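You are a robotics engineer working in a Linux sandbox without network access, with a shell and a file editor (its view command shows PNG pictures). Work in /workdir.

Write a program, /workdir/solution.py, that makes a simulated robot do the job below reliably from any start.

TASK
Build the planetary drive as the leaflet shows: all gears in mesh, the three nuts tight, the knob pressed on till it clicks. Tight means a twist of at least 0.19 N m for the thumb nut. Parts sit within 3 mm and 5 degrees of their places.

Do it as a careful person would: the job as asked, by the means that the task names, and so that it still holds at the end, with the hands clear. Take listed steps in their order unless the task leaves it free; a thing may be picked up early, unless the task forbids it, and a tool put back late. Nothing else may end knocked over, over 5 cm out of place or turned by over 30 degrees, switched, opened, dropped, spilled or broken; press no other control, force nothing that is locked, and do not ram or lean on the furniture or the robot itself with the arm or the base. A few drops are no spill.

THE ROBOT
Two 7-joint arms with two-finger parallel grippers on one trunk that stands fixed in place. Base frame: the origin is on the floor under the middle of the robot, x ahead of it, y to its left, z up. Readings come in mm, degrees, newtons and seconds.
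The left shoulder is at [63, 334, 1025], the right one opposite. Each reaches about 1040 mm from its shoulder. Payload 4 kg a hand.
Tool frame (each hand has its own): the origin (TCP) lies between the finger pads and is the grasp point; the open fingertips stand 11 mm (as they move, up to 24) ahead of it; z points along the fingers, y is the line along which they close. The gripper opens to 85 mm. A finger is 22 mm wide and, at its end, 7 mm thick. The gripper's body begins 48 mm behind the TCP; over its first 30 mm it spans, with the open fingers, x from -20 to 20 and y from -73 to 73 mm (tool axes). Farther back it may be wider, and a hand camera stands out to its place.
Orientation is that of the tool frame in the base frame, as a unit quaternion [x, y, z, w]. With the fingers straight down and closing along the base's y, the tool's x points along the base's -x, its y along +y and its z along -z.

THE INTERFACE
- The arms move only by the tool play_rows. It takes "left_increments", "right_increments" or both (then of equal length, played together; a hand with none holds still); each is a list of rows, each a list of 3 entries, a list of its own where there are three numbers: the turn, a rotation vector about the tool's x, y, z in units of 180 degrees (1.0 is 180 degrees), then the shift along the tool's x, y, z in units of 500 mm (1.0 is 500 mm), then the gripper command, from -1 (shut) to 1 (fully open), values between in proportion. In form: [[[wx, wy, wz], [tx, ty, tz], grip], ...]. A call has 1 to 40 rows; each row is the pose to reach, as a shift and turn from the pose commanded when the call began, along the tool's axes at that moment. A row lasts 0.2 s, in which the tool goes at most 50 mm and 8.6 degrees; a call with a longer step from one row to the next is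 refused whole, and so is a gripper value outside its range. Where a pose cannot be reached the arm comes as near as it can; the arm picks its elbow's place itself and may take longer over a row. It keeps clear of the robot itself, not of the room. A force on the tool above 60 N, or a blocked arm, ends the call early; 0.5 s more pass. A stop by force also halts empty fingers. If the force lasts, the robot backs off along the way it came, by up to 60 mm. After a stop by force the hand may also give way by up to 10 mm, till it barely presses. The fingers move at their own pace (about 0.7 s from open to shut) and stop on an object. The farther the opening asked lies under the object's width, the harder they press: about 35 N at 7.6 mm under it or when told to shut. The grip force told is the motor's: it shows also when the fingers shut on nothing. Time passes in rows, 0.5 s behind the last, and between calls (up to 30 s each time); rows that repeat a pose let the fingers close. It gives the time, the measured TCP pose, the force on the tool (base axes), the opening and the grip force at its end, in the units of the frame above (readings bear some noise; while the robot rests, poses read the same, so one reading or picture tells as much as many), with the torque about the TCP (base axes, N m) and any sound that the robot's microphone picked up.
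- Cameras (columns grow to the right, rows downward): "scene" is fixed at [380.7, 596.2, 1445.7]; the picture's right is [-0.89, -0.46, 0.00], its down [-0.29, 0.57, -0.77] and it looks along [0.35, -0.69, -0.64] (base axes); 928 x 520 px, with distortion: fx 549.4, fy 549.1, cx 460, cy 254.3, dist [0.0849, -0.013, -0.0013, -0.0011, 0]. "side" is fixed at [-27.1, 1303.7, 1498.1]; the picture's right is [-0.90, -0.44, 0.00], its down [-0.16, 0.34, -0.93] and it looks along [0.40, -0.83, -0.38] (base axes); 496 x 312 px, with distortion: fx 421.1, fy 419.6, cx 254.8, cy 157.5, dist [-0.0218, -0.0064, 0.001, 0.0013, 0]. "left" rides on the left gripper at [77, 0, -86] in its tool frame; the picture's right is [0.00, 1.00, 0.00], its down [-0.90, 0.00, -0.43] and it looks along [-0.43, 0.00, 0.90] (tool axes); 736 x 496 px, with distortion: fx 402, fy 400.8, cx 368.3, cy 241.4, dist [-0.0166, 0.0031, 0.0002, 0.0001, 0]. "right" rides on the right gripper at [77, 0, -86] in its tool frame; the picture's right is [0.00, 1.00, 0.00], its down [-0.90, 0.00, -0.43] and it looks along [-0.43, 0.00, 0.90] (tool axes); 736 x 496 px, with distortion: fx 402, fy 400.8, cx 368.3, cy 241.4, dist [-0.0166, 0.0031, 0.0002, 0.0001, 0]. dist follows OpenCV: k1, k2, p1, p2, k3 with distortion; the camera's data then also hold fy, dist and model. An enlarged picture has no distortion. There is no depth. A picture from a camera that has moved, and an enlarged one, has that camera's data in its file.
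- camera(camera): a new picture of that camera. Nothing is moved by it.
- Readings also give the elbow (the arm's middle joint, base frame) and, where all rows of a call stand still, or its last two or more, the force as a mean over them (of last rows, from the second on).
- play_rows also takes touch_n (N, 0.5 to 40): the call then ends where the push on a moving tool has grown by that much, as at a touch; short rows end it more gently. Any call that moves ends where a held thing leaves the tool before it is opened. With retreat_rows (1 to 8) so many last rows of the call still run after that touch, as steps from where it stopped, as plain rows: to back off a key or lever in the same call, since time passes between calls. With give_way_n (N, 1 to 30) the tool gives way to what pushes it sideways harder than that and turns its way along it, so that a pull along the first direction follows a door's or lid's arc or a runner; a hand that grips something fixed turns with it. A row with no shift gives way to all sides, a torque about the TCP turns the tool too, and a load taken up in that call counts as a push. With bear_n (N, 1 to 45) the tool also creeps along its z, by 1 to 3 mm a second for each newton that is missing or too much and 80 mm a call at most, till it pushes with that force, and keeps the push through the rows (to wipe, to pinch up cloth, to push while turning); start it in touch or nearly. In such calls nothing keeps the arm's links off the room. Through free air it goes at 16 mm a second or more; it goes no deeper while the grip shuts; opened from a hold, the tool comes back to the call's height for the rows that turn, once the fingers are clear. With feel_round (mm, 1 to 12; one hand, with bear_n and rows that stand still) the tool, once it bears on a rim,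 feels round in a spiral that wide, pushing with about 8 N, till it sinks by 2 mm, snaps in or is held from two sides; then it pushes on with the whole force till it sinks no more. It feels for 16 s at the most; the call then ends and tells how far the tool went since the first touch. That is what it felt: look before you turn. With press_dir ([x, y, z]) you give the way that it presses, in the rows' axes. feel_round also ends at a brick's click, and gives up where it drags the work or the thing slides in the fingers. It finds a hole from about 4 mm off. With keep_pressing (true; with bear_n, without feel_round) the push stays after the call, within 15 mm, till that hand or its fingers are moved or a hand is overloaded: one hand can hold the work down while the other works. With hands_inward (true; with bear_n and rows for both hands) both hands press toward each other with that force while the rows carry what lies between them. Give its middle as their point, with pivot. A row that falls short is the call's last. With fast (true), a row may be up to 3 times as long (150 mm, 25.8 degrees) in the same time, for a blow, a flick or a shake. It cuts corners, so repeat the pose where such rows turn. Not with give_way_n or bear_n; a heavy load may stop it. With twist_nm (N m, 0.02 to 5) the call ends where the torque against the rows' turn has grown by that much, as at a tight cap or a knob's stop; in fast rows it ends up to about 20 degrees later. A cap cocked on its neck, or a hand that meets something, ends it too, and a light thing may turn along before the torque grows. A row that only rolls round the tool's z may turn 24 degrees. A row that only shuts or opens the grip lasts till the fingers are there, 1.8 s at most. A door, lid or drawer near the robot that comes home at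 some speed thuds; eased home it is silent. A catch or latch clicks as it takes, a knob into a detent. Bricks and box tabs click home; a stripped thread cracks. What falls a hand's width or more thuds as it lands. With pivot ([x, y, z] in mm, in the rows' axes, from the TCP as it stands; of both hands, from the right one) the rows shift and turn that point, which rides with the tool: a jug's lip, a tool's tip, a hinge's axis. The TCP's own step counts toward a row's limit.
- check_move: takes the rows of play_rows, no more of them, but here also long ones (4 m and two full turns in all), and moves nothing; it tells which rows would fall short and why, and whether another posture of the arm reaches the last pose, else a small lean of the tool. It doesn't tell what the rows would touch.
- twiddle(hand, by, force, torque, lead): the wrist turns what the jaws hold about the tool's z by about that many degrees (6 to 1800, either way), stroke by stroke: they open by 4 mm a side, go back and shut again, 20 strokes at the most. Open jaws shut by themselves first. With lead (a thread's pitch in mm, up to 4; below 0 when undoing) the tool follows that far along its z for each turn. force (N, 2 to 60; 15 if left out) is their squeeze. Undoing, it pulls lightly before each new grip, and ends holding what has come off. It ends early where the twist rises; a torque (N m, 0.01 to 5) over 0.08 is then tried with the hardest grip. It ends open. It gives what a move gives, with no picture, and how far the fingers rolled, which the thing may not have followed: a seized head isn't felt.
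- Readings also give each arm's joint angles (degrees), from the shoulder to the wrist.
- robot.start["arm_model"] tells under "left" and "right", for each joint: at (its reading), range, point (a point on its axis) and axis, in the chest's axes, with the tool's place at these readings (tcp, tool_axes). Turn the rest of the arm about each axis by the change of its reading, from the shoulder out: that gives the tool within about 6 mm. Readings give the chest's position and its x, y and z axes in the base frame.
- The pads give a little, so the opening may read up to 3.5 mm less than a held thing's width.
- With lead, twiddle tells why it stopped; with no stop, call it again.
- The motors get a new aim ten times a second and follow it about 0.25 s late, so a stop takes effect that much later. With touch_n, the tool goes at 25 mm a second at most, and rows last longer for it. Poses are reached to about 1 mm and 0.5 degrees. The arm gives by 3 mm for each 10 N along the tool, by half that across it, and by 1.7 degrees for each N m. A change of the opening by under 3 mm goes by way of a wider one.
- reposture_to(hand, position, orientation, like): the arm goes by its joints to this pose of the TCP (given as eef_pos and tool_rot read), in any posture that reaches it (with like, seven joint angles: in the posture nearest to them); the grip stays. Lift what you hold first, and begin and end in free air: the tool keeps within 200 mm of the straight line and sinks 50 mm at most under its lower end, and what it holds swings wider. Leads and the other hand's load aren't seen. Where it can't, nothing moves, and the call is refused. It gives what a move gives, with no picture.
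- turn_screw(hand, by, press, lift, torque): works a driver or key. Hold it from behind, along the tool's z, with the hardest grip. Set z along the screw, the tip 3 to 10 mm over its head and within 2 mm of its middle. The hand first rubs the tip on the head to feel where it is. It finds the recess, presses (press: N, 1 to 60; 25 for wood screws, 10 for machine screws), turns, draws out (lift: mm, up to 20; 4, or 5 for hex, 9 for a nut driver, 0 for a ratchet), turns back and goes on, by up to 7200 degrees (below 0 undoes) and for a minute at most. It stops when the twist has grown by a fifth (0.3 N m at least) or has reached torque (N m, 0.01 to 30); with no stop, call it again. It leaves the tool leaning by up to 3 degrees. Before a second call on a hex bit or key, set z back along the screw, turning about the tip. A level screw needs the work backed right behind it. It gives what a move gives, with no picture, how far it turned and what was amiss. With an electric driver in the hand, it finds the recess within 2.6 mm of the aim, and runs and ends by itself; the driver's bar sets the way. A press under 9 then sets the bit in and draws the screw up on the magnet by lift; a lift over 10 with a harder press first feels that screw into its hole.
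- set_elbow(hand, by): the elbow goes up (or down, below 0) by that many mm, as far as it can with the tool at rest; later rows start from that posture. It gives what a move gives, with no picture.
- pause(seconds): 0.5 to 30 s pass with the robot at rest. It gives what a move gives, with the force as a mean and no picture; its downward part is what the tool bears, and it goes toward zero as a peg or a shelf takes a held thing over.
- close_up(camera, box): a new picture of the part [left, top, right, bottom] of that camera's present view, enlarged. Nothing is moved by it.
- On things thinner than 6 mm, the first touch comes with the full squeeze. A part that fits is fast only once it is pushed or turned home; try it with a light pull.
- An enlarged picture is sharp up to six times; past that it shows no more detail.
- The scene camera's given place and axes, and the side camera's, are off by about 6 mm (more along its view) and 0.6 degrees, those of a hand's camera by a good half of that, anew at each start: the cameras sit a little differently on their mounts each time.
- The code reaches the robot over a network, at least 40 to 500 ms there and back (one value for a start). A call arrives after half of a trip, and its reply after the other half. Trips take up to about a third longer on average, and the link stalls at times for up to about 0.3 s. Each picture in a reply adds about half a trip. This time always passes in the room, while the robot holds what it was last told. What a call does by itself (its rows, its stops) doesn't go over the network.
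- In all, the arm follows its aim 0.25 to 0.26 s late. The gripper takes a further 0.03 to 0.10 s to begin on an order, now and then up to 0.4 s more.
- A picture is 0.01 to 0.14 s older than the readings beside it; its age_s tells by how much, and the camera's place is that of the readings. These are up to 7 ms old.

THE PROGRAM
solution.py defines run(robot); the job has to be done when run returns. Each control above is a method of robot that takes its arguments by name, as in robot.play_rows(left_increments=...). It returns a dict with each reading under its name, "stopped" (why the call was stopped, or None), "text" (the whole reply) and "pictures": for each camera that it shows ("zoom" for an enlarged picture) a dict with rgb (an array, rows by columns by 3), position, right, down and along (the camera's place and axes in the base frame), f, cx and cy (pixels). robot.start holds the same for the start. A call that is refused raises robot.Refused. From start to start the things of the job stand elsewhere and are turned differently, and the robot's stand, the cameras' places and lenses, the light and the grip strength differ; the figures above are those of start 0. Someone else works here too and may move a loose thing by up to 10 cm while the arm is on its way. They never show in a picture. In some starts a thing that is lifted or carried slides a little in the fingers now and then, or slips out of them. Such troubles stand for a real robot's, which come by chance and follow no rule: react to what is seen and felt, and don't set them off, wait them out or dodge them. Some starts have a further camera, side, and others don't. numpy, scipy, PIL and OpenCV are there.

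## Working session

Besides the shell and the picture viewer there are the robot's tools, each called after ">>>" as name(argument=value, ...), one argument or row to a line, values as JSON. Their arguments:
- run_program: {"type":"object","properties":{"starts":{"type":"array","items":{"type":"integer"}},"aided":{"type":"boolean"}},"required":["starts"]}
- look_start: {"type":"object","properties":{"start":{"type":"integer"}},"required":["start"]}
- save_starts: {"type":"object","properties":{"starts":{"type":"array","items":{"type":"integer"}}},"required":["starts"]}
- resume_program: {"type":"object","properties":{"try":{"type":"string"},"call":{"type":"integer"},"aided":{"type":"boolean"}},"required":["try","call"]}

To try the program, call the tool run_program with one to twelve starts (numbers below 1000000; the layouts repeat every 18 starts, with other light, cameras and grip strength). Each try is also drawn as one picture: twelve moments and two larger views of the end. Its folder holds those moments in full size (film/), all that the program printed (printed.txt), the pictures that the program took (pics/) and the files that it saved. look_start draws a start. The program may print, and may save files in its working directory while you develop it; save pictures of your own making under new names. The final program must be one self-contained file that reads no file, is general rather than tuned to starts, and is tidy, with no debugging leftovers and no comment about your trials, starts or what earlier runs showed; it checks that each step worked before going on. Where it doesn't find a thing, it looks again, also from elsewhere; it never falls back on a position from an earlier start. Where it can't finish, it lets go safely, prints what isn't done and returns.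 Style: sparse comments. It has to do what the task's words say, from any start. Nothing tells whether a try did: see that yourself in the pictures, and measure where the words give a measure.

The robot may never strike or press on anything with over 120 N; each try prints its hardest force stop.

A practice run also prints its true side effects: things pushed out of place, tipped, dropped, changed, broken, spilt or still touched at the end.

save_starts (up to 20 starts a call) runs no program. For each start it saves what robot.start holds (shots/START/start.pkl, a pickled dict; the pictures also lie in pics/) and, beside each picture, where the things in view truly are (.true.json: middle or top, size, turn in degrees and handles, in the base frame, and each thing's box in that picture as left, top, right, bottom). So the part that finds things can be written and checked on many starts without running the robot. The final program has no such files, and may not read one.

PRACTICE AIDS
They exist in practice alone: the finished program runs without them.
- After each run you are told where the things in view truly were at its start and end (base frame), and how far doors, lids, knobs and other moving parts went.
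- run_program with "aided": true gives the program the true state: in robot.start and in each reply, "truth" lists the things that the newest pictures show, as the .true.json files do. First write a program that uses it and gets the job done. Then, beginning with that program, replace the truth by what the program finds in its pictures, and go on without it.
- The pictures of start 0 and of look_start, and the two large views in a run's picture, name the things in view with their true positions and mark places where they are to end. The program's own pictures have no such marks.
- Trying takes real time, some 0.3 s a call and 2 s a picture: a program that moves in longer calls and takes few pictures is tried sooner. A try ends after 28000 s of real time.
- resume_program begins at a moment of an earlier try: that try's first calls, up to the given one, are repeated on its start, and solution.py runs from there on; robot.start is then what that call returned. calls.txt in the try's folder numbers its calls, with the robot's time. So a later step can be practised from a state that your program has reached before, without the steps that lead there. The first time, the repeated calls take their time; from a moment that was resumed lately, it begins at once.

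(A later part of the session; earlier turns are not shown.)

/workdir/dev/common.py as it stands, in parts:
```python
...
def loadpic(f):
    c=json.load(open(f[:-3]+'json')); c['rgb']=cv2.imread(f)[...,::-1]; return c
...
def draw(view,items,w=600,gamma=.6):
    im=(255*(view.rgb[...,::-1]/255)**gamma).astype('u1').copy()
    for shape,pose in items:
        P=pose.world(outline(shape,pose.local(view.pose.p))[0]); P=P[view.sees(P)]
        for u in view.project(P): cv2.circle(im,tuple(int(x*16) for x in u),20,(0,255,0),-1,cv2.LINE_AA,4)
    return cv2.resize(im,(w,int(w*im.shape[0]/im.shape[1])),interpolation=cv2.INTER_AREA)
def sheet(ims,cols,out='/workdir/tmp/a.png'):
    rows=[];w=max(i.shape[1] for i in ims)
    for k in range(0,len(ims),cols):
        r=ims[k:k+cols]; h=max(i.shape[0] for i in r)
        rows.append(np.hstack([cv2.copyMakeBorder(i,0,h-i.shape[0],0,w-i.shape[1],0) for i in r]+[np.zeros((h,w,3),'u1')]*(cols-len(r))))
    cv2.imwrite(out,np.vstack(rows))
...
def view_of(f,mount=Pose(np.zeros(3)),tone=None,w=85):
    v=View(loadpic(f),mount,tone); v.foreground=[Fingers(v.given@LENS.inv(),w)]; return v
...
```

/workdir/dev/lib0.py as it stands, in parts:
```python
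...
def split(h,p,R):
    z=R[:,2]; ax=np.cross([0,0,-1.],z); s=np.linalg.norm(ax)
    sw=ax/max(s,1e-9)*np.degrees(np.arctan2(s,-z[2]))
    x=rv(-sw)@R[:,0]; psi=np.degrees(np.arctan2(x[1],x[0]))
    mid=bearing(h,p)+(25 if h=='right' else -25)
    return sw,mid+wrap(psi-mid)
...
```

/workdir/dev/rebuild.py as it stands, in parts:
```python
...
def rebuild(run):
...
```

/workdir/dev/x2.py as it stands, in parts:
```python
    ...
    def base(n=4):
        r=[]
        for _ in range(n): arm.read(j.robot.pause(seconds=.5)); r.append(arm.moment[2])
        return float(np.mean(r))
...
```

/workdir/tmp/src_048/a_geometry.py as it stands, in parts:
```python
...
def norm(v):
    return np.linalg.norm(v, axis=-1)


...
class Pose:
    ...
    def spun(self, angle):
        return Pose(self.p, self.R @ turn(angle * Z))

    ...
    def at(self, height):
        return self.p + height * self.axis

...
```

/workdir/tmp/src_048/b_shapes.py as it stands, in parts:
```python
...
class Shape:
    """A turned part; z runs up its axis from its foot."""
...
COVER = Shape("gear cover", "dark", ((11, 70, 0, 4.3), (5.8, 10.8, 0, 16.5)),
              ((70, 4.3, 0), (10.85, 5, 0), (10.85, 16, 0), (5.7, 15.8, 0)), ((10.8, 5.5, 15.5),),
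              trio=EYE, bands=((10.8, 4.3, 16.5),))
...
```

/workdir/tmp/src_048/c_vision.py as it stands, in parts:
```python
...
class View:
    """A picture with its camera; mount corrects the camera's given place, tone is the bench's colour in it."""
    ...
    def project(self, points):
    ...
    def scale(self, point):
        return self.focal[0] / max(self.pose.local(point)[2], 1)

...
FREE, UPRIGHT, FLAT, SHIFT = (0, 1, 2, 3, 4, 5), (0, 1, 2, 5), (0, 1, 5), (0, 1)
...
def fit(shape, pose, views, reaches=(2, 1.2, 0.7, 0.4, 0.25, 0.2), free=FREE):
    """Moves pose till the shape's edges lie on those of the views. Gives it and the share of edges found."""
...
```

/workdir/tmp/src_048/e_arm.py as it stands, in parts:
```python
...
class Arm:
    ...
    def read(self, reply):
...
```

```bash
cd /workdir && cat dev/common.py; cat dev/rebuild.py; cat src/b_shapes.py; grep -n "def fit" -A45 src/c_vision.py
```

```text
import glob,json,pickle,os,sys,time
exec(''.join(open(f).read() for f in sorted(glob.glob('/workdir/src/*.py'))))
np.set_printoptions(precision=2,suppress=True,linewidth=190)
def loadpic(f):
    c=json.load(open(f[:-3]+'json')); c['rgb']=cv2.imread(f)[...,::-1]; return c
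def mnt(x): return Pose(np.array(x[:3],float),turn(x[3:]))
def draw(view,items,w=600,gamma=.6):
    im=(255*(view.rgb[...,::-1]/255)**gamma).astype('u1').copy()
    for shape,pose in items:
        P=pose.world(outline(shape,pose.local(view.pose.p))[0]); P=P[view.sees(P)]
        for u in view.project(P): cv2.circle(im,tuple(int(x*16) for x in u),20,(0,255,0),-1,cv2.LINE_AA,4)
    return cv2.resize(im,(w,int(w*im.shape[0]/im.shape[1])),interpolation=cv2.INTER_AREA)
def sheet(ims,cols,out='/workdir/tmp/a.png'):
    rows=[];w=max(i.shape[1] for i in ims)
    for k in range(0,len(ims),cols):
        r=ims[k:k+cols]; h=max(i.shape[0] for i in r)
        rows.append(np.hstack([cv2.copyMakeBorder(i,0,h-i.shape[0],0,w-i.shape[1],0) for i in r]+[np.zeros((h,w,3),'u1')]*(cols-len(r))))
    cv2.imwrite(out,np.vstack(rows))
def dims(shape,pose,views,reach=.4):
    f=[match_edges(shape,pose,v,reach) for v in views]
    P,N,W,S,L=(np.concatenate(c) for c in zip(*f)); P=pose.local(P); N=N@pose.R; out=[]
    for l in np.unique(L):
        k=L==l; p=P[k].copy()
        if l>=100: p-=STUDS[norm(p[:,None,:2]-STUDS[:,:2]).argmin(1)]
        J=np.c_[np.sum(unit(p*[1,1,0])*N[k],1),N[k][:,2]]; x=np.zeros(2)
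        if shape.teeth and len(shape.rims)+2*len(shape.walls)<=l:
            J[:,0]=np.sum(np.cross(Z,unit(p*[1,1,0]))*N[k],1)*np.sign(wrap(heading(p),shape.period))
        for s in (.5,.3,.15,.1,.1):
            w=S[k]/(1+((W[k]-J@x)/s)**2); x=np.linalg.solve(J.T*w@J+.05*np.eye(2),J.T*w@W[k])
        out.append(f'[{l}: r{norm(p[:,:2]).mean():.1f}{x[0]:+.2f} z{p[:,2].mean():.1f}{x[1]:+.2f} q{w.mean():.1f}]')
    return ' '.join(out)
def unpack(d):
    g=Pose(*d['given']); pic=dict(rgb=cv2.imdecode(d['rgb'],1),position=g.p,right=g.R[:,0],down=g.R[:,1],along=g.R[:,2],f=d['focal'][0],fy=d['focal'][1],cx=d['centre'][0]+.5,cy=d['centre'][1]+.5,dist=d['dist'])
    v=View(pic,g.inv()@Pose(*d['pose'])); v.foreground=[Fingers(g@LENS.inv(),d['width'])]; v.side=d['side']; return v
def load(run):
    D=pickle.load(open(glob.glob(f'/workdir/runs/{run}*/data.pkl')[0],'rb'))
    D['survey']=[unpack(d) for d in D['survey']]; D['close']=[(t,[unpack(d) for d in V]) for t,V in D['close']]; D['bench']=Pose(*D['bench']); return D
SHAPES={s.name:s for s in(BASE,BUSH,PLANET,SUN,RING,COVER,NUT,KNOB)}
RUNS=['005']+[f'012_start{s}' for s in (0,2,4,5,8,9,10,11)]
def toned(D):
    B=Pose(np.r_[D['bench'].p[:2],745],D['bench'].R); cells=grid(B,(0,0),(520,900),8)
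    for side in ('left','right'):
        V=[v for v in D['survey'] if v.side==side]
        if V:
            b=bench_colour(np.vstack([sample(v.chroma(),v.project(cells))[v.sees(cells)] for v in V[:6]]))
            for v in V+[v for t,W in D['close'] for v in W if v.side==side]: v.tone=b
    return D
def run_pics(run):
    d=glob.glob(f'/workdir/runs/{run}')[0]; calls=[int(l.split()[0]) for l in open(d+'/calls.txt') if 'close_up' in l]
    return dict(zip(calls,sorted(glob.glob(d+'/pics/*zoom*.png'),key=lambda f:int(os.path.basename(f).split('_')[0]))))
def view_of(f,mount=Pose(np.zeros(3)),tone=None,w=85):
    v=View(loadpic(f),mount,tone); v.foreground=[Fingers(v.given@LENS.inv(),w)]; return v
def states(run): return [eval(l) for l in open(f'/workdir/runs/{run}/states.txt')]
PP=lambda a:Pose(np.array(a[0]),turn(a[1]))
def room_of(S):
    m=Room(); box=lambda B:[Box(PP(a),np.array(l),np.array(h),s) for a,l,h,s in B]
    m.bench,m.depth,m.furniture,m.boards=PP(S['bench']),S['depth'],box(S['furn']),box(S['boards']); m.parts=[Part(SHAPES[n],PP(a),d,k) for n,a,d,k in S['parts']]; m.base=m.parts[0]; return m
def full_pics(run,side):
    return sorted(glob.glob(f'/workdir/runs/{run}/pics/*_{side}.png'),key=lambda f:int(os.path.basename(f).split('_')[0]))[1:]
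exec(open('/workdir/dev/fake.py').read())
def rebuild(run):
    d=f'/workdir/runs/{run}'; n=int(run.split('start')[1]); j=Job(Fake(n)); m=j.room
    F=sorted(glob.glob(d+'/pics/*.png'),key=lambda f:int(os.path.basename(f).split('_')[0])); F=[f for f in F if '/000_' not in f]
    m.sketch(View(loadpic(F[0]))); first=min(i for i,f in enumerate(F) if 'zoom' in f); V=[]; j.hands=[]
    for a in j.arms:
        W=[view_of(f) for f in F[1:first] if a.side in os.path.basename(f)]
        if not W: continue
        j.hands.append(a); a.mount,_=solve_mount(W[:6]); cells=grid(m.bench,(0,0),(m.depth,WORK_WIDTH),8)
        a.tone=bench_colour(np.vstack([sample(v.chroma(),v.project(cells))[v.sees(cells)] for v in W[:6]]))
        for v in W: v.pose,v.tone=v.given@a.mount,a.tone
        a.W=W; V+=W
    for f in(m.find_edges,m.find_base,m.find_edges,m.furnish,j.take_stock): f(V)
    for k,a in enumerate(j.hands[::-1]):
        C=[view_of(f,a.mount,a.tone) for f in F[first+6*k:first+6*k+6]]; m.measure_base(C[:2]); m.measure_base(C[2:])
        a.mount=refine_mount(a.mount,BASE,m.base.pose,a.W+C[2:]); a.C=C[2:]
    m.measure_base(j.hands[-1].C)
    for a in j.arms: a.park()
    return j
# ---------------------------------------------------------------- the parts

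@dataclass(frozen=True, eq=False)
class Shape:
    """A turned part; z runs up its axis from its foot."""
    name: str
    tint: str
    solids: tuple             # (bore radius, outer radius, bottom, top)
    rims: tuple               # circular edges: (radius, z, fillet)
    walls: tuple = ()         # cylinders seen in outline: (radius, bottom, top)
    teeth: int = 0            # a tooth lies on +x
    flank: tuple = ()         # (radius, half thickness) along a tooth
    trio: object = None       # a shape that is repeated at the three studs
    bands: tuple = ()         # where to grip, the first one for mounting: (half width, bottom, top)
    reversible: bool = False  # either face may be up

    @property
    def radius(self):
        return max(s[1] for s in self.solids)

    @property
    def height(self):
        return max(s[3] for s in self.solids)

    @property
    def period(self):
        return 360 / self.teeth if self.teeth else 120 if self.trio else 0

    @cached_property
    def hulls(self):
        """The corners of convex pieces that make up the shape."""
        pieces = []
        for bore, outer, *ends in self.solids:
            arcs = np.arange(0, 360, 20)[:, None] + [0, 10, 20] if bore > 20 else [np.linspace(0, 360, int(16 + outer / 2))]
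            pieces += [np.vstack([r * toward(arc) + z * Z for r, z in product((outer, bore)[:1 + (bore > 20)], ends)])
                       for arc in arcs]
        return pieces


STUDS = 40.5 * toward(np.array([0., 120, 240]))
PLATE_HEIGHT, BOARD_HEIGHT, COVER_SEAT = 58, 8, 17

STUD = Shape("stud", "grey", ((0, 3, 0, 29),), ((2.75, 0, 0), (1.95, 28.7, 0)), ((2.85, 1, 27.5),))
BASE = Shape("drive base", "grey", ((0, 79, -PLATE_HEIGHT, -0.7), (0, 4, 0, 10.5)),
             ((78.9, -0.7, 0), (3.85, 0, 0), (3.85, 9.7, 0)), ((3.9, 1, 8.5),), trio=STUD)
BUSH = Shape("brass bush", "yellow", ((3.3, 7, 0, 16),),
             ((6.95, 0.3, 0), (6.95, 15.7, 0), (4, 0, 0), (4, 16, 0)), ((6.9, 1, 15),),
             bands=((7, 0, 16),), reversible=True)
PLANET = Shape("planet gear", "blue", ((7.2, 25.2, 0, 15),),
               ((7.2, 0.8, 0), (7.2, 14.2, 0), (8, 0, 0), (8, 15, 0), (18.85, 0, 0), (18.85, 15, 0)),
               teeth=15, flank=((19.3, 2.55), (21.3, 2.5), (23, 1.85), (25, 0.7)),
               bands=((25, 0, 15),), reversible=True)
SUN = Shape("sun gear", "yellow", ((0, 20.7, 0, 15), (0, 5.2, 15, 34.5), (0, 3.8, 34.5, 43)),
            ((14.4, 0, 0), (14.4, 15, 0), (5.15, 15, 0), (5.2, 34.2, 0), (3.75, 42.4, 0)),
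            ((5.2, 17, 33.5), (3.75, 35.5, 42)),
            teeth=12, flank=((14.8, 2.3), (17, 2.4), (18.5, 1.9), (20.5, 0.8)), bands=((5.2, 16, 34), (20.5, 0, 15)))
RING = Shape("ring gear", "red", ((60.3, 75.6, 0, 15),), ((75.6, 0.3, 0), (75.6, 14.7, 0)),
             teeth=42, flank=((60.6, 1.1), (66.2, 3.9)), bands=((7.6, 0, 15),), reversible=True)
EYE = Shape("eye", "dark", (), ((3.9, 4.5, 0), (6, 4.5, 0)))
COVER = Shape("gear cover", "dark", ((11, 70, 0, 4.3), (5.8, 10.8, 0, 16.5)),
              ((70, 4.3, 0), (10.85, 5, 0), (10.85, 16, 0), (5.7, 15.8, 0)), ((10.8, 5.5, 15.5),),
              trio=EYE, bands=((10.8, 4.3, 16.5),))
NUT = Shape("thumb nut", "grey", ((3.3, 7, 0, 5), (3.3, 12.2, 5, 14)),
            ((7, 0, 0), (4, 0, 0), (3.25, 0.7, 0), (12.3, 5.3, 0), (12.1, 13.9, 0), (7, 14, 0), (4, 14, 0),
             (3.35, 13.3, 0)), ((7, 0.5, 4.5), (12.3, 5.5, 13.5)), bands=((12.4, 5, 14),))
KNOB = Shape("hand knob", "dark", ((4.2, 12.8, 0, 8), (0, 12.8, 8, 17), (0, 11, 17, 20)),
             ((12.9, 0.3, 0), (4.8, 0, 0), (12.95, 9.6, 0), (9.85, 17, 3)), ((12.9, 1, 17),), bands=((12.9, 0, 17),))
KIT = {RING: 1, COVER: 1, PLANET: 3, SUN: 1, BUSH: 3, KNOB: 1, NUT: 3}


def inside(shape, points, skin=0.15):
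    r, z = np.hypot(points[..., 0], points[..., 1]), points[..., 2]
    hit = np.zeros(r.shape, bool)
    for bore, outer, bottom, top in shape.solids:
        hit |= (r > bore + skin if bore else True) & (r < outer - skin) & (z > bottom + skin) & (z < top - skin)
    if shape.teeth:
        radii, halves = np.transpose(shape.flank)
        off = r * np.radians(abs(wrap(heading(points), shape.period)))
        hit &= (r < radii[0] - 0.7) | (r > radii[-1] + 0.7) | (off < np.interp(r, radii, halves) - skin)
    return hit


def outline(shape, eye):
    """Points and tangents of the edges seen from eye, all in the shape's frame."""
    points, tangents = [], []
    for r, z, fillet in shape.rims:
        out = toward(np.linspace(0, 360, int(20 + 12 * r ** 0.5), endpoint=False))
        rim = r * out + z * Z
        if fillet:
            sight = eye - rim
            normal = unit(sight[:, 2:] * out - np.sum(sight * out, 1)[:, None] * Z) * np.sign(sight[:, 2:])
            keep = normal[:, 2] > 0
            points.append((rim + fillet * normal)[keep])
            tangents.append(unit(np.cross(sight, normal))[keep])
        else:
            points.append(rim)
            tangents.append(np.cross(Z, out))
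    for (r, bottom, top), side in product(shape.walls, (-1, 1)):
        if norm(eye[:2]) > 1.2 * r:
            out = toward(heading(eye) + side * np.degrees(np.arccos(r / norm(eye[:2]))))
            heights = np.linspace(bottom, top, int(1.2 * (top - bottom) * norm(unit(eye)[:2])) + 1)
            points.append(r * out + heights[:, None] * Z)
            tangents.append(np.tile(Z, (len(heights), 1)))
    if shape.teeth:
        radii, halves = np.transpose(shape.flank)
        out = toward(np.arange(shape.teeth) * shape.period)
        across = np.cross(Z, out)
        for r, side, z in product(np.linspace(radii[0] + 0.6, radii[-1] - 0.6, 3), (-1, 1), (1.5, 13.5)):
            low, half, high = np.interp([r - 0.5, r, r + 0.5], radii, halves)
            points.append(r * out + side * half * across + z * Z)
            tangents.append(unit(out + side * (high - low) * across))
    points, tangents = np.vstack(points), np.vstack(tangents)
    rays = points[:, None] + unit(eye - points)[:, None] * np.geomspace(0.5, 40, 14)[:, None]
    seen = ~inside(shape, rays).any(1)
    points, tangents = points[seen], tangents[seen]
    for stud in STUDS if shape.trio else ():
        p, t = outline(shape.trio, eye - stud)
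        points, tangents = np.vstack([points, p + stud]), np.vstack([tangents, t])
    return points, tangents


142:def fit(shape, pose, views, reaches=(2, 1.2, 0.7, 0.4, 0.25, 0.2), free=FREE):
143-    """Moves pose till the shape's edges lie on those of the views. Gives it and the share of edges found."""
144-    free, score = list(free), 0
145-    for reach in reaches:
146-        found = [match_edges(shape, pose, view, reach) for view in views]
147-        points, normals, ways, strength = map(np.concatenate, zip(*found))
148-        if len(points) < 20:
149-            return pose, 0
150-        middle = pose.at(shape.height / 2)
151-        J = np.c_[normals, np.cross(points - middle, normals) / shape.radius][:, free]
152-        slack = max(0.5 * reach, 0.7 / max(view.scale(middle) for view in views))
153-        step = np.zeros(6)
154-        step[free] = robust_step(J, ways, strength, slack, 0.05)
155-        pose = pose.turned(turn(np.degrees(step[3:] / shape.radius)), middle) + step[:3]
156-        score = np.mean(strength * np.exp(-0.5 * ((ways - J @ step[free]) / (2 * slack)) ** 2))
157-    return pose, score
158-
159-
160-def miss(a, rays_a, b, rays_b):
161-    """By what angle (radians) rays from eyes a and b pass each other."""
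162-    normal = np.cross(rays_a, rays_b)
163-    square = np.maximum(np.sum(normal ** 2, -1), 1e-9)
164-    far_a, far_b = (np.sum(np.cross(b - a, rays) * normal, -1) / square for rays in (rays_b, rays_a))
165-    return normal @ (b - a) / np.sqrt(square) / np.maximum(np.hypot(far_a, far_b), 100)
166-
167-
168-def solve_mount(views):
169-    """The camera's true seat, from features that the views share, and how unsure it is."""
170-    sift, features = cv2.SIFT_create(1500, contrastThreshold=0.02, enable_precise_upscale=True), []
171-    for view in views:
172-        grey = cv2.cvtColor(view.rgb, cv2.COLOR_RGB2GRAY)
173-        keys, marks = sift.detectAndCompute(cv2.convertScaleAbs(grey, alpha=200 / np.percentile(grey, 95)), None)
174-        if len(keys) > 20:
175-            rays = view.rays([key.pt for key in keys])
176-            seen = view.sees(view.pose.p + 300 * rays)
177-            features.append((view.given, rays[seen] @ view.pose.R, marks[seen]))
178-
179-    def misses(x, a, rays_a, b, rays_b):
180-        a, b = (given @ Pose(x[:3], turn(x[3:])) for given in (a, b))
181-        return miss(a.p, rays_a @ a.R.T, b.p, rays_b @ b.R.T)
182-
183-    pairs = []
184-    for (a, rays_a, marks_a), (b, rays_b, marks_b) in combinations(features, 2):
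185-        matches = [(m.queryIdx, m.trainIdx) for m, n in cv2.BFMatcher().knnMatch(marks_a, marks_b, 2)
186-                   if m.distance < 0.7 * n.distance]
187-        if len(matches) > 10 and norm(a.p - b.p) > 30:
```

```bash
cd /workdir && ls runs/048_start316/pics | grep png | tr '\n' ' '; echo; grep -n "def measure_base" -A28 src/d_room.py src/f_survey.py | cut -c1-170; grep -n "def screened" -A14 src/d_room.py src/f_survey.py | cut -c1-170
```

```text
000_left.png 000_right.png 000_scene.png 000_side.png 001_scene.png 004_left.png 007_left.png 011_left.png 014_left.png 018_left.png 031_left.png 034_left.png 036_left.png 039_left.png 042_left.png 044_left.png 047_left.png 049_left.png 052_zoom.png 054_zoom.png 057_zoom.png 059_zoom.png 062_zoom.png 064_zoom.png 067_zoom.png 069_zoom.png 072_zoom.png 074_zoom.png 080_zoom.png 088_zoom.png 091_left.png 092_zoom.png 094_zoom.png 103_zoom.png 105_zoom.png 107_zoom.png 110_zoom.png 114_zoom.png 122_zoom.png 124_left.png 125_zoom.png 127_zoom.png 136_zoom.png 138_zoom.png 140_zoom.png 142_zoom.png 152_zoom.png 160_zoom.png 162_left.png 163_zoom.png 165_zoom.png 173_zoom.png 175_zoom.png 177_zoom.png 180_zoom.png 183_zoom.png 191_zoom.png 193_left.png 194_zoom.png 196_zoom.png 205_zoom.png 207_zoom.png 209_zoom.png 211_zoom.png 215_zoom.png 222_zoom.png 224_left.png 226_zoom.png 228_zoom.png 236_zoom.png 239_zoom.png 241_zoom.png 243_zoom.png 246_zoom.png 254_zoom.png 256_left.png 257_zoom.png 259_zoom.png 267_zoom.png 269_zoom.png 271_zoom.png 273_zoom.png 276_zoom.png 284_zoom.png 286_left.png 287_zoom.png 289_zoom.png 297_zoom.png 299_zoom.png 301_zoom.png 303_zoom.png 306_zoom.png 314_zoom.png 316_left.png 317_zoom.png 319_zoom.png 328_zoom.png 330_zoom.png 332_zoom.png 334_zoom.png 337_zoom.png 345_zoom.png 350_left.png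 352_zoom.png 354_zoom.png 356_zoom.png 358_zoom.png 366_zoom.png 368_zoom.png 370_zoom.png 372_zoom.png 379_zoom.png 386_zoom.png 394_zoom.png 400_left.png 401_zoom.png 403_zoom.png 413_zoom.png 415_zoom.png 420_zoom.png 492_zoom.png 494_zoom.png 496_zoom.png 498_zoom.png 500_zoom.png 503_left.png 505_left.png 507_left.png 510_zoom.png 512_zoom.png 514_zoom.png 516_zoom.png 519_zoom.png 526_zoom.png 528_left.png 529_zoom.png 531_zoom.png 541_zoom.png 543_zoom.png 546_zoom.png 604_zoom.png 606_zoom.png 609_zoom.png 611_zoom.png 614_zoom.png 621_zoom.png 623_left.png 624_zoom.png 626_zoom.png 635_zoom.png 637_zoom.png 640_zoom.png 698_zoom.png 700_zoom.png 702_zoom.png 704_zoom.png 707_zoom.png 715_zoom.png 717_left.png 718_zoom.png 720_zoom.png 
src/f_survey.py:138:    def measure_base(self, views):
src/f_survey.py-139-        """Measures the base where it was; False if it isn't there. Cover and nuts tell what they hide: height and turn."""
src/f_survey.py-140-        guess, free, nuts = self.base.pose, UPRIGHT, {}
src/f_survey.py-141-        for part in self.parts:
src/f_survey.py-142-            if part.mounted and part.shape in (COVER, NUT):
src/f_survey.py-143-                pose, score = fit(part.shape, part.pose, self.screened(views, part), free=UPRIGHT)
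src/f_survey.py-144-                if part.shape is COVER:
src/f_survey.py-145-                    guess, free = guess + (score > 0.55) * (pose.p - guess.at(COVER_SEAT)) * Z, FLAT
src/f_survey.py-146-                elif score > 0.45 and norm((guess.world(STUDS) - pose.p)[:, :2]).min() < 5:
src/f_survey.py-147-                    nuts[part] = pose
src/f_survey.py-148-        screened = self.screened(views, self.base)
src/f_survey.py-149-        pose, score = fit(BASE, guess, screened, (3, 2, 1.2, 0.7, 0.4, 0.25), free)
src/f_survey.py-150-        if nuts:
src/f_survey.py-151-            studs = (pose if score > FAIR else guess).world(STUDS)
src/f_survey.py-152-            for nut in nuts.values():
src/f_survey.py-153-                studs[norm(studs - nut.p).argmin(), :2] = nut.p[:2]
src/f_survey.py-154-            middle = studs.mean(0)
src/f_survey.py-155-            pose = Pose(middle, guess.R).spun(wrap(heading(studs - middle) - guess.yaw, BASE.period).mean())
src/f_survey.py-156-        else:
src/f_survey.py-157-            pose, score = max((pose, score + 0.08), best_turn(BASE, pose, screened, free), key=second)
src/f_survey.py-158-            if score < FAIR + 0.05:
src/f_survey.py-159-                return False
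src/f_survey.py-160-        self.move_base(pose)
src/f_survey.py-161-        for part, pose in nuts.items():
src/f_survey.py-162-            part.pose, part.doubt = pose, 0
src/f_survey.py-163-        for part in self.parts:
src/f_survey.py-164-            if part.mounted and part.shape is PLANET and free is UPRIGHT:
src/f_survey.py-165-                pose, score = best_turn(PLANET, part.pose, self.screened(views, part), FLAT)
src/f_survey.py-166-                part.pose = pose if score > 0.55 else part.pose
src/f_survey.py:117:    def screened(self, views, part):
src/f_survey.py-118-        """The views without the places where other parts hide this one."""
src/f_survey.py-119-        others = [other for other in self.parts if other is not part and not other.doubt
src/f_survey.py-120-                  and (other is not self.base or part.middle[2] < other.pose.p[2])]
src/f_survey.py-121-        return [view.behind([other for other in others if other.distance(
src/f_survey.py-122-            np.linspace(part.middle, view.pose.p, 30)).min() < part.shape.radius + 8]) for view in views]
src/f_survey.py-123-
src/f_survey.py-124-    def has_room(self, shape, pose):
src/f_survey.py-125-        """False if a part at pose would reach into a mounted one."""
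src/f_survey.py-126-        core = pose.world([(r + max(r - 5, bore)) / 2 * toward(a) + (bottom + top) / 2 * Z
src/f_survey.py-127-                           for (bore, r, bottom, top), a in product(shape.solids, range(0, 360, 20))])
src/f_survey.py-128-        gaps = clearance([part for part in self.parts if part.mounted], core[:, None])
src/f_survey.py-129-        return np.mean(gaps < -0.5) < 0.3 and core[:, 2].min() > self.level - 4
src/f_survey.py-130-
src/f_survey.py-131-    def drop_doubles(self, part):
```

```bash
cd /workdir && cat > dev/ringoff.py <<'E'
exec(open('/workdir/dev/common.py').read()); exec(open('/workdir/dev/rebuild.py').read())
run=sys.argv[1]; ryaw=float(sys.argv[2])
j=rebuild(run); m=j.room; B=m.base.pose
F=sorted(glob.glob(f'/workdir/runs/{run}/pics/*zoom*.png'),key=lambda f:int(os.path.basename(f).split('_')[0]))
RIM=Shape('rim','red',((0,75.6,0,15),),((75.6,0.3,0),(75.6,14.7,0)))
PL=Shape('pl','grey',((0,79,-58,-.7),(0,75.6,0,15)),((78.9,-.7,0),))
print(B.p,B.yaw)
def big(f):
    v=View(loadpic(f)); u=v.project(B.at(15)[None])[0]; h,w=v.rgb.shape[:2]
    return abs(u[0]-w/2)<w*.15 and abs(u[1]-h/2)<h*.25 and 60<w/2/v.scale(B.p)<150
G=[f for f in F if big(f)]
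num=lambda f:int(os.path.basename(f).split('_')[0])
ims=[]
for f,g in zip(G,G[1:]):
    if num(g)-num(f)>5 or num(f)<int(sys.argv[3]): continue
    best=None
    for a in j.hands:
        V=[view_of(x,a.mount,a.tone) for x in(f,g)]
        r,s=fit(RIM,B,V,(3,2,1.2,.7,.4,.25),SHIFT); p,t=fit(PL,B,V,(3,2,1.2,.7,.4,.25),SHIFT)
        if best is None or s+t>best[0]: best=(s+t,a.side,r,s,p,t,V)
    _,side,r,s,p,t,V=best
    print(num(f),num(g),side,'ring-B',r.p-B.p,round(s,2),'plate-B',p.p-B.p,round(t,2),'ring-plate',(r.p-p.p)[:2],round(norm((r.p-p.p)[:2]),2))
    if len(ims)<4: ims+=[draw(v,[],900) for v in V]
sheet(ims,2)
E
python3 dev/ringoff.py 048_start316 -69 295
```

```text
[595.38 439.78 799.42] 44.95621355898419
328 330 left ring-B [ 0.13 -1.61  0.  ] 0.92 plate-B [0.4  0.14 0.  ] 0.72 ring-plate [-0.27 -1.75] 1.77
510 512 left ring-B [ 0.12 -1.69  0.  ] 0.86 plate-B [ 0.12 -0.39  0.  ] 0.6 ring-plate [ 0.  -1.3] 1.3
604 606 left ring-B [ 0.14 -1.68  0.  ] 0.87 plate-B [-0.54 -0.91  0.  ] 0.7 ring-plate [ 0.67 -0.77] 1.02
```

```bash
cd /workdir && cat > tmp/r2.py <<'E'
exec(open('/workdir/dev/common.py').read()); exec(open('/workdir/dev/rebuild.py').read())
run='048_start316'
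j=rebuild(run); m=j.room; B=m.base.pose; a=j.hands[0]
RIM=Shape('rim','red',((0,75.6,0,15),),((75.6,0.3,0),(75.6,14.7,0)))
ims=[]
for pair in ((297,299),(328,330),(366,368),(413,415),(492,494),(541,543),(604,606),(635,637),(698,700)):
    V=[view_of(f'/workdir/runs/{run}/pics/{n}_zoom.png',a.mount,a.tone) for n in pair]
    r,s=fit(RIM,B,V,(3,2,1.2,.7,.4,.25),(0,1,2)); c,t=fit(COVER,B.spun(0)+17*Z,V,(3,2,1.2,.7,.4,.25),(0,1,2))
    print(pair,r.p,round(s,2),c.p,round(t,2))
    if pair[0] in(328,698): ims+=[draw(v,[(RIM,r)],900) for v in V]
sheet(ims,2)
E
python3 tmp/r2.py; grep -n "^SHIFT\|^FREE\|UPRIGHT *=\|FLAT *=" src/*.py; sed -n 290,330p runs/048_start316/calls.txt | cut -c1-200
```

```text
(297, 299) [601.28 442.84 797.03] 0.25 [595.07 439.06 817.15] 0.3
(328, 330) [595.5  438.25 799.63] 0.94 [595.67 439.45 816.86] 0.3
(366, 368) [595.66 437.93 799.33] 0.84 [595.81 440.29 816.26] 0.8
(413, 415) [595.51 437.89 799.34] 0.82 [595.75 440.46 816.11] 0.71
(492, 494) [595.71 438.25 799.74] 0.91 [595.95 440.62 816.63] 0.68
(541, 543) [595.44 437.72 799.28] 0.79 [595.58 440.76 816.  ] 0.59
(604, 606) [595.55 438.16 799.63] 0.89 [595.63 440.37 816.37] 0.57
(635, 637) [595.46 437.84 799.14] 0.82 [595.49 440.4  816.11] 0.5
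(698, 700) [595.65 438.13 799.41] 0.86 [595.65 440.56 816.19] 0.45
src/c_vision.py:130:FREE, UPRIGHT, FLAT, SHIFT = (0, 1, 2, 3, 4, 5), (0, 1, 2, 5), (0, 1, 5), (0, 1)
290 563.3 s play_rows
291 563.6 s close_up
292 566.9 s play_rows
293 570.8 s play_rows
294 571.2 s close_up
295 573.3 s play_rows
296 575.4 s play_rows
297 577.4 s play_rows
298 579.7 s play_rows
299 581.4 s play_rows
300 583.1 s play_rows
301 583.4 s close_up
302 585.9 s play_rows
303 588.6 s reposture_to
304 591.3 s reposture_to
305 592.9 s play_rows
306 593.3 s camera
307 595.8 s play_rows
308 596.1 s close_up
309 599.2 s play_rows
310 599.5 s close_up
311 602.7 s play_rows
312 603.1 s close_up
313 605.5 s play_rows
314 605.9 s close_up
315 607.5 s play_rows
316 611.5 s play_rows
317 613.2 s play_rows
318 615.5 s play_rows
319 617.9 s play_rows
320 619.5 s play_rows
321 619.9 s close_up
322 622.3 s play_rows
323 622.7 s close_up
324 626.5 s play_rows
325 626.9 s close_up
326 630.1 s play_rows
327 630.4 s close_up
328 635.8 s play_rows
329 638.7 s reposture_to
330 641.5 s reposture_to
```

View /workdir/tmp/a.png

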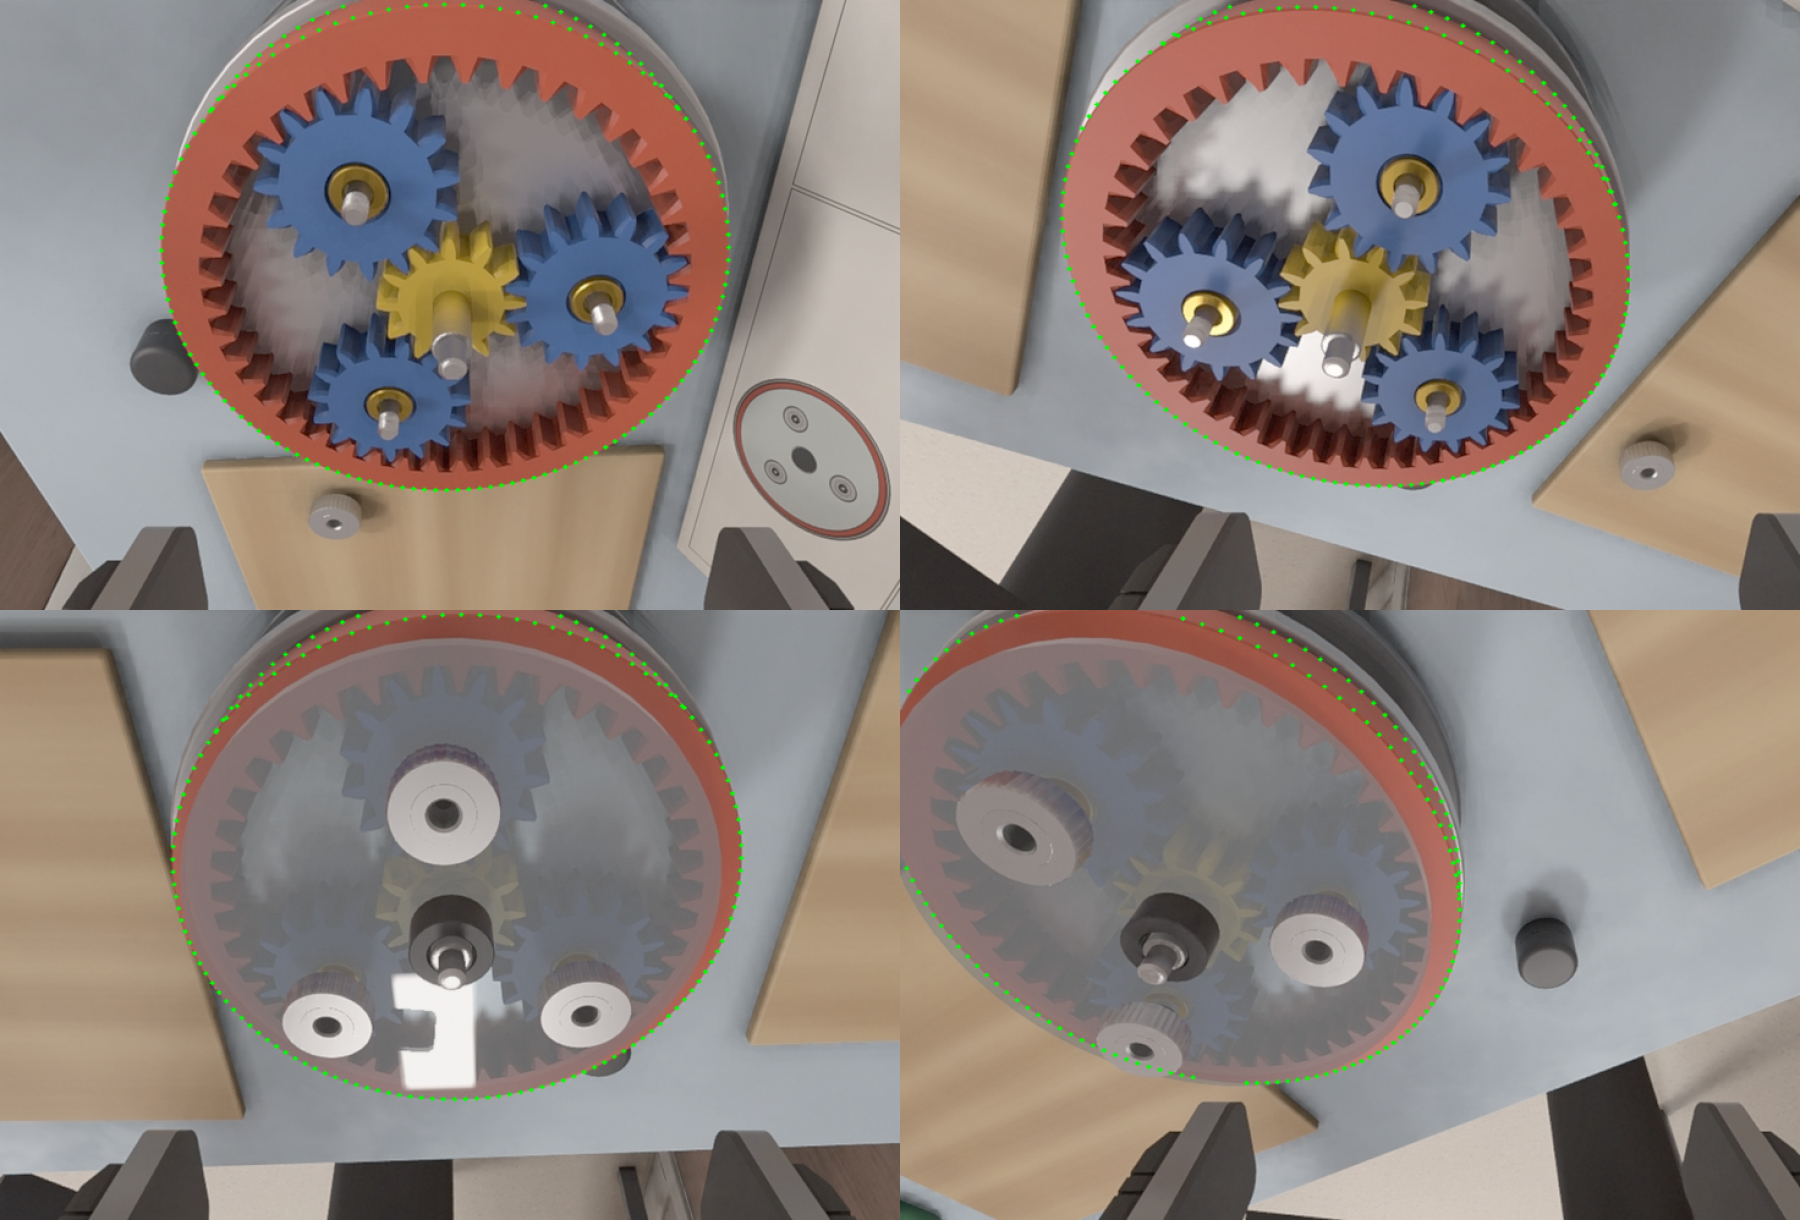

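```bash
cd /workdir; (python3 -m pyflakes solution.py 2>&1 | head -5); python3 - <<'E'
import ast,tokenize,re,collections
src=open('solution.py').read()
t=ast.parse(src)
words=collections.Counter(re.findall(r'[A-Za-z_]\w*',src))
print('unused:',[n.name for n in ast.walk(t) if isinstance(n,(ast.FunctionDef,ast.ClassDef)) and words[n.name]<2 and not n.name.startswith('__')])
print('unused consts:',[x.id for n in t.body if isinstance(n,ast.Assign) for g in n.targets for x in ast.walk(g) if isinstance(x,ast.Name) and words[x.id]<2])
print('unused imports:',[a.asname or a.name for n in t.body if isinstance(n,(ast.Import,ast.ImportFrom)) for a in n.names if words[a.asname or a.name]<2])
print('longest',max(map(len,src.splitlines())))
for k in tokenize.generate_tokens(open('solution.py').readline):
    if k.type==tokenize.COMMENT and '------' not in k.string: print(k.start[0],k.string)
print(ast.get_docstring(t))
print([l.strip() for l in src.splitlines() if 'print(' in l])
E
```

```text
python3.13: No module named pyflakes
unused: ['run']
unused consts: []
unused imports: []
longest 128
14 # Lengths are in mm, angles in degrees, forces in N.
117 # (bore radius, outer radius, bottom, top)
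118 # circular edges: (radius, z, fillet)
119 # cylinders seen in outline: (radius, bottom, top)
120 # a tooth lies on +x
121 # (radius, half thickness) along a tooth
122 # a shape that is repeated at the three studs
123 # where to grip, the first one for mounting: (half width, bottom, top)
124 # either face may be up
455 # of the face at low x
934 # round the front of the leaflet
1257 # an arm may cut across the top
1387 # the share of its edges by which a part is recognised
1392 # in the part's frame
1517 # leaning outward eases both the wrist and the elbow
1560 # a thin roller must be gripped right down at its bed
1671 # of the part's foot, in the base's frame
1672 # from where it meets its guide down to its seat
1680 # N m; the later twists are for fingers that slip before the first
1688 # the arms that reach the work
1689 # the one at work; it has measured the base
1701 # the hands may be in the way
2020 # the click is the knob's proof
2028 # the pads cover the whole rim
Builds the planetary drive: bushes, planets, sun, ring, cover, thumb nuts, knob.
['def footprint(self, spots, height, slope=90):', 'self.boards = [self.footprint(cells[patch & wood], BOARD_HEIGHT) for patch in blobs(grown(wood, 7), 3000)]', 'self.furniture.append(self.footprint(cells[patch], 30))', 'self.furniture.append(self.footprint(cells[core if core.any() else patch], LEAFLET_HEIGHT, LEAFLET_SLOPE))', 'self.furniture.append(self.footprint(cells[patch], 130))', 'print("A thumb nut is turned as hard as the fingers can, but doesn\'t prove tight.")', 'print(f"Setback: {trouble}.")', 'print(f"Stopped: {trouble}.")', 'print("Not done: " + ", ".join(left) + "." if left else "The planetary drive is built.")']
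```

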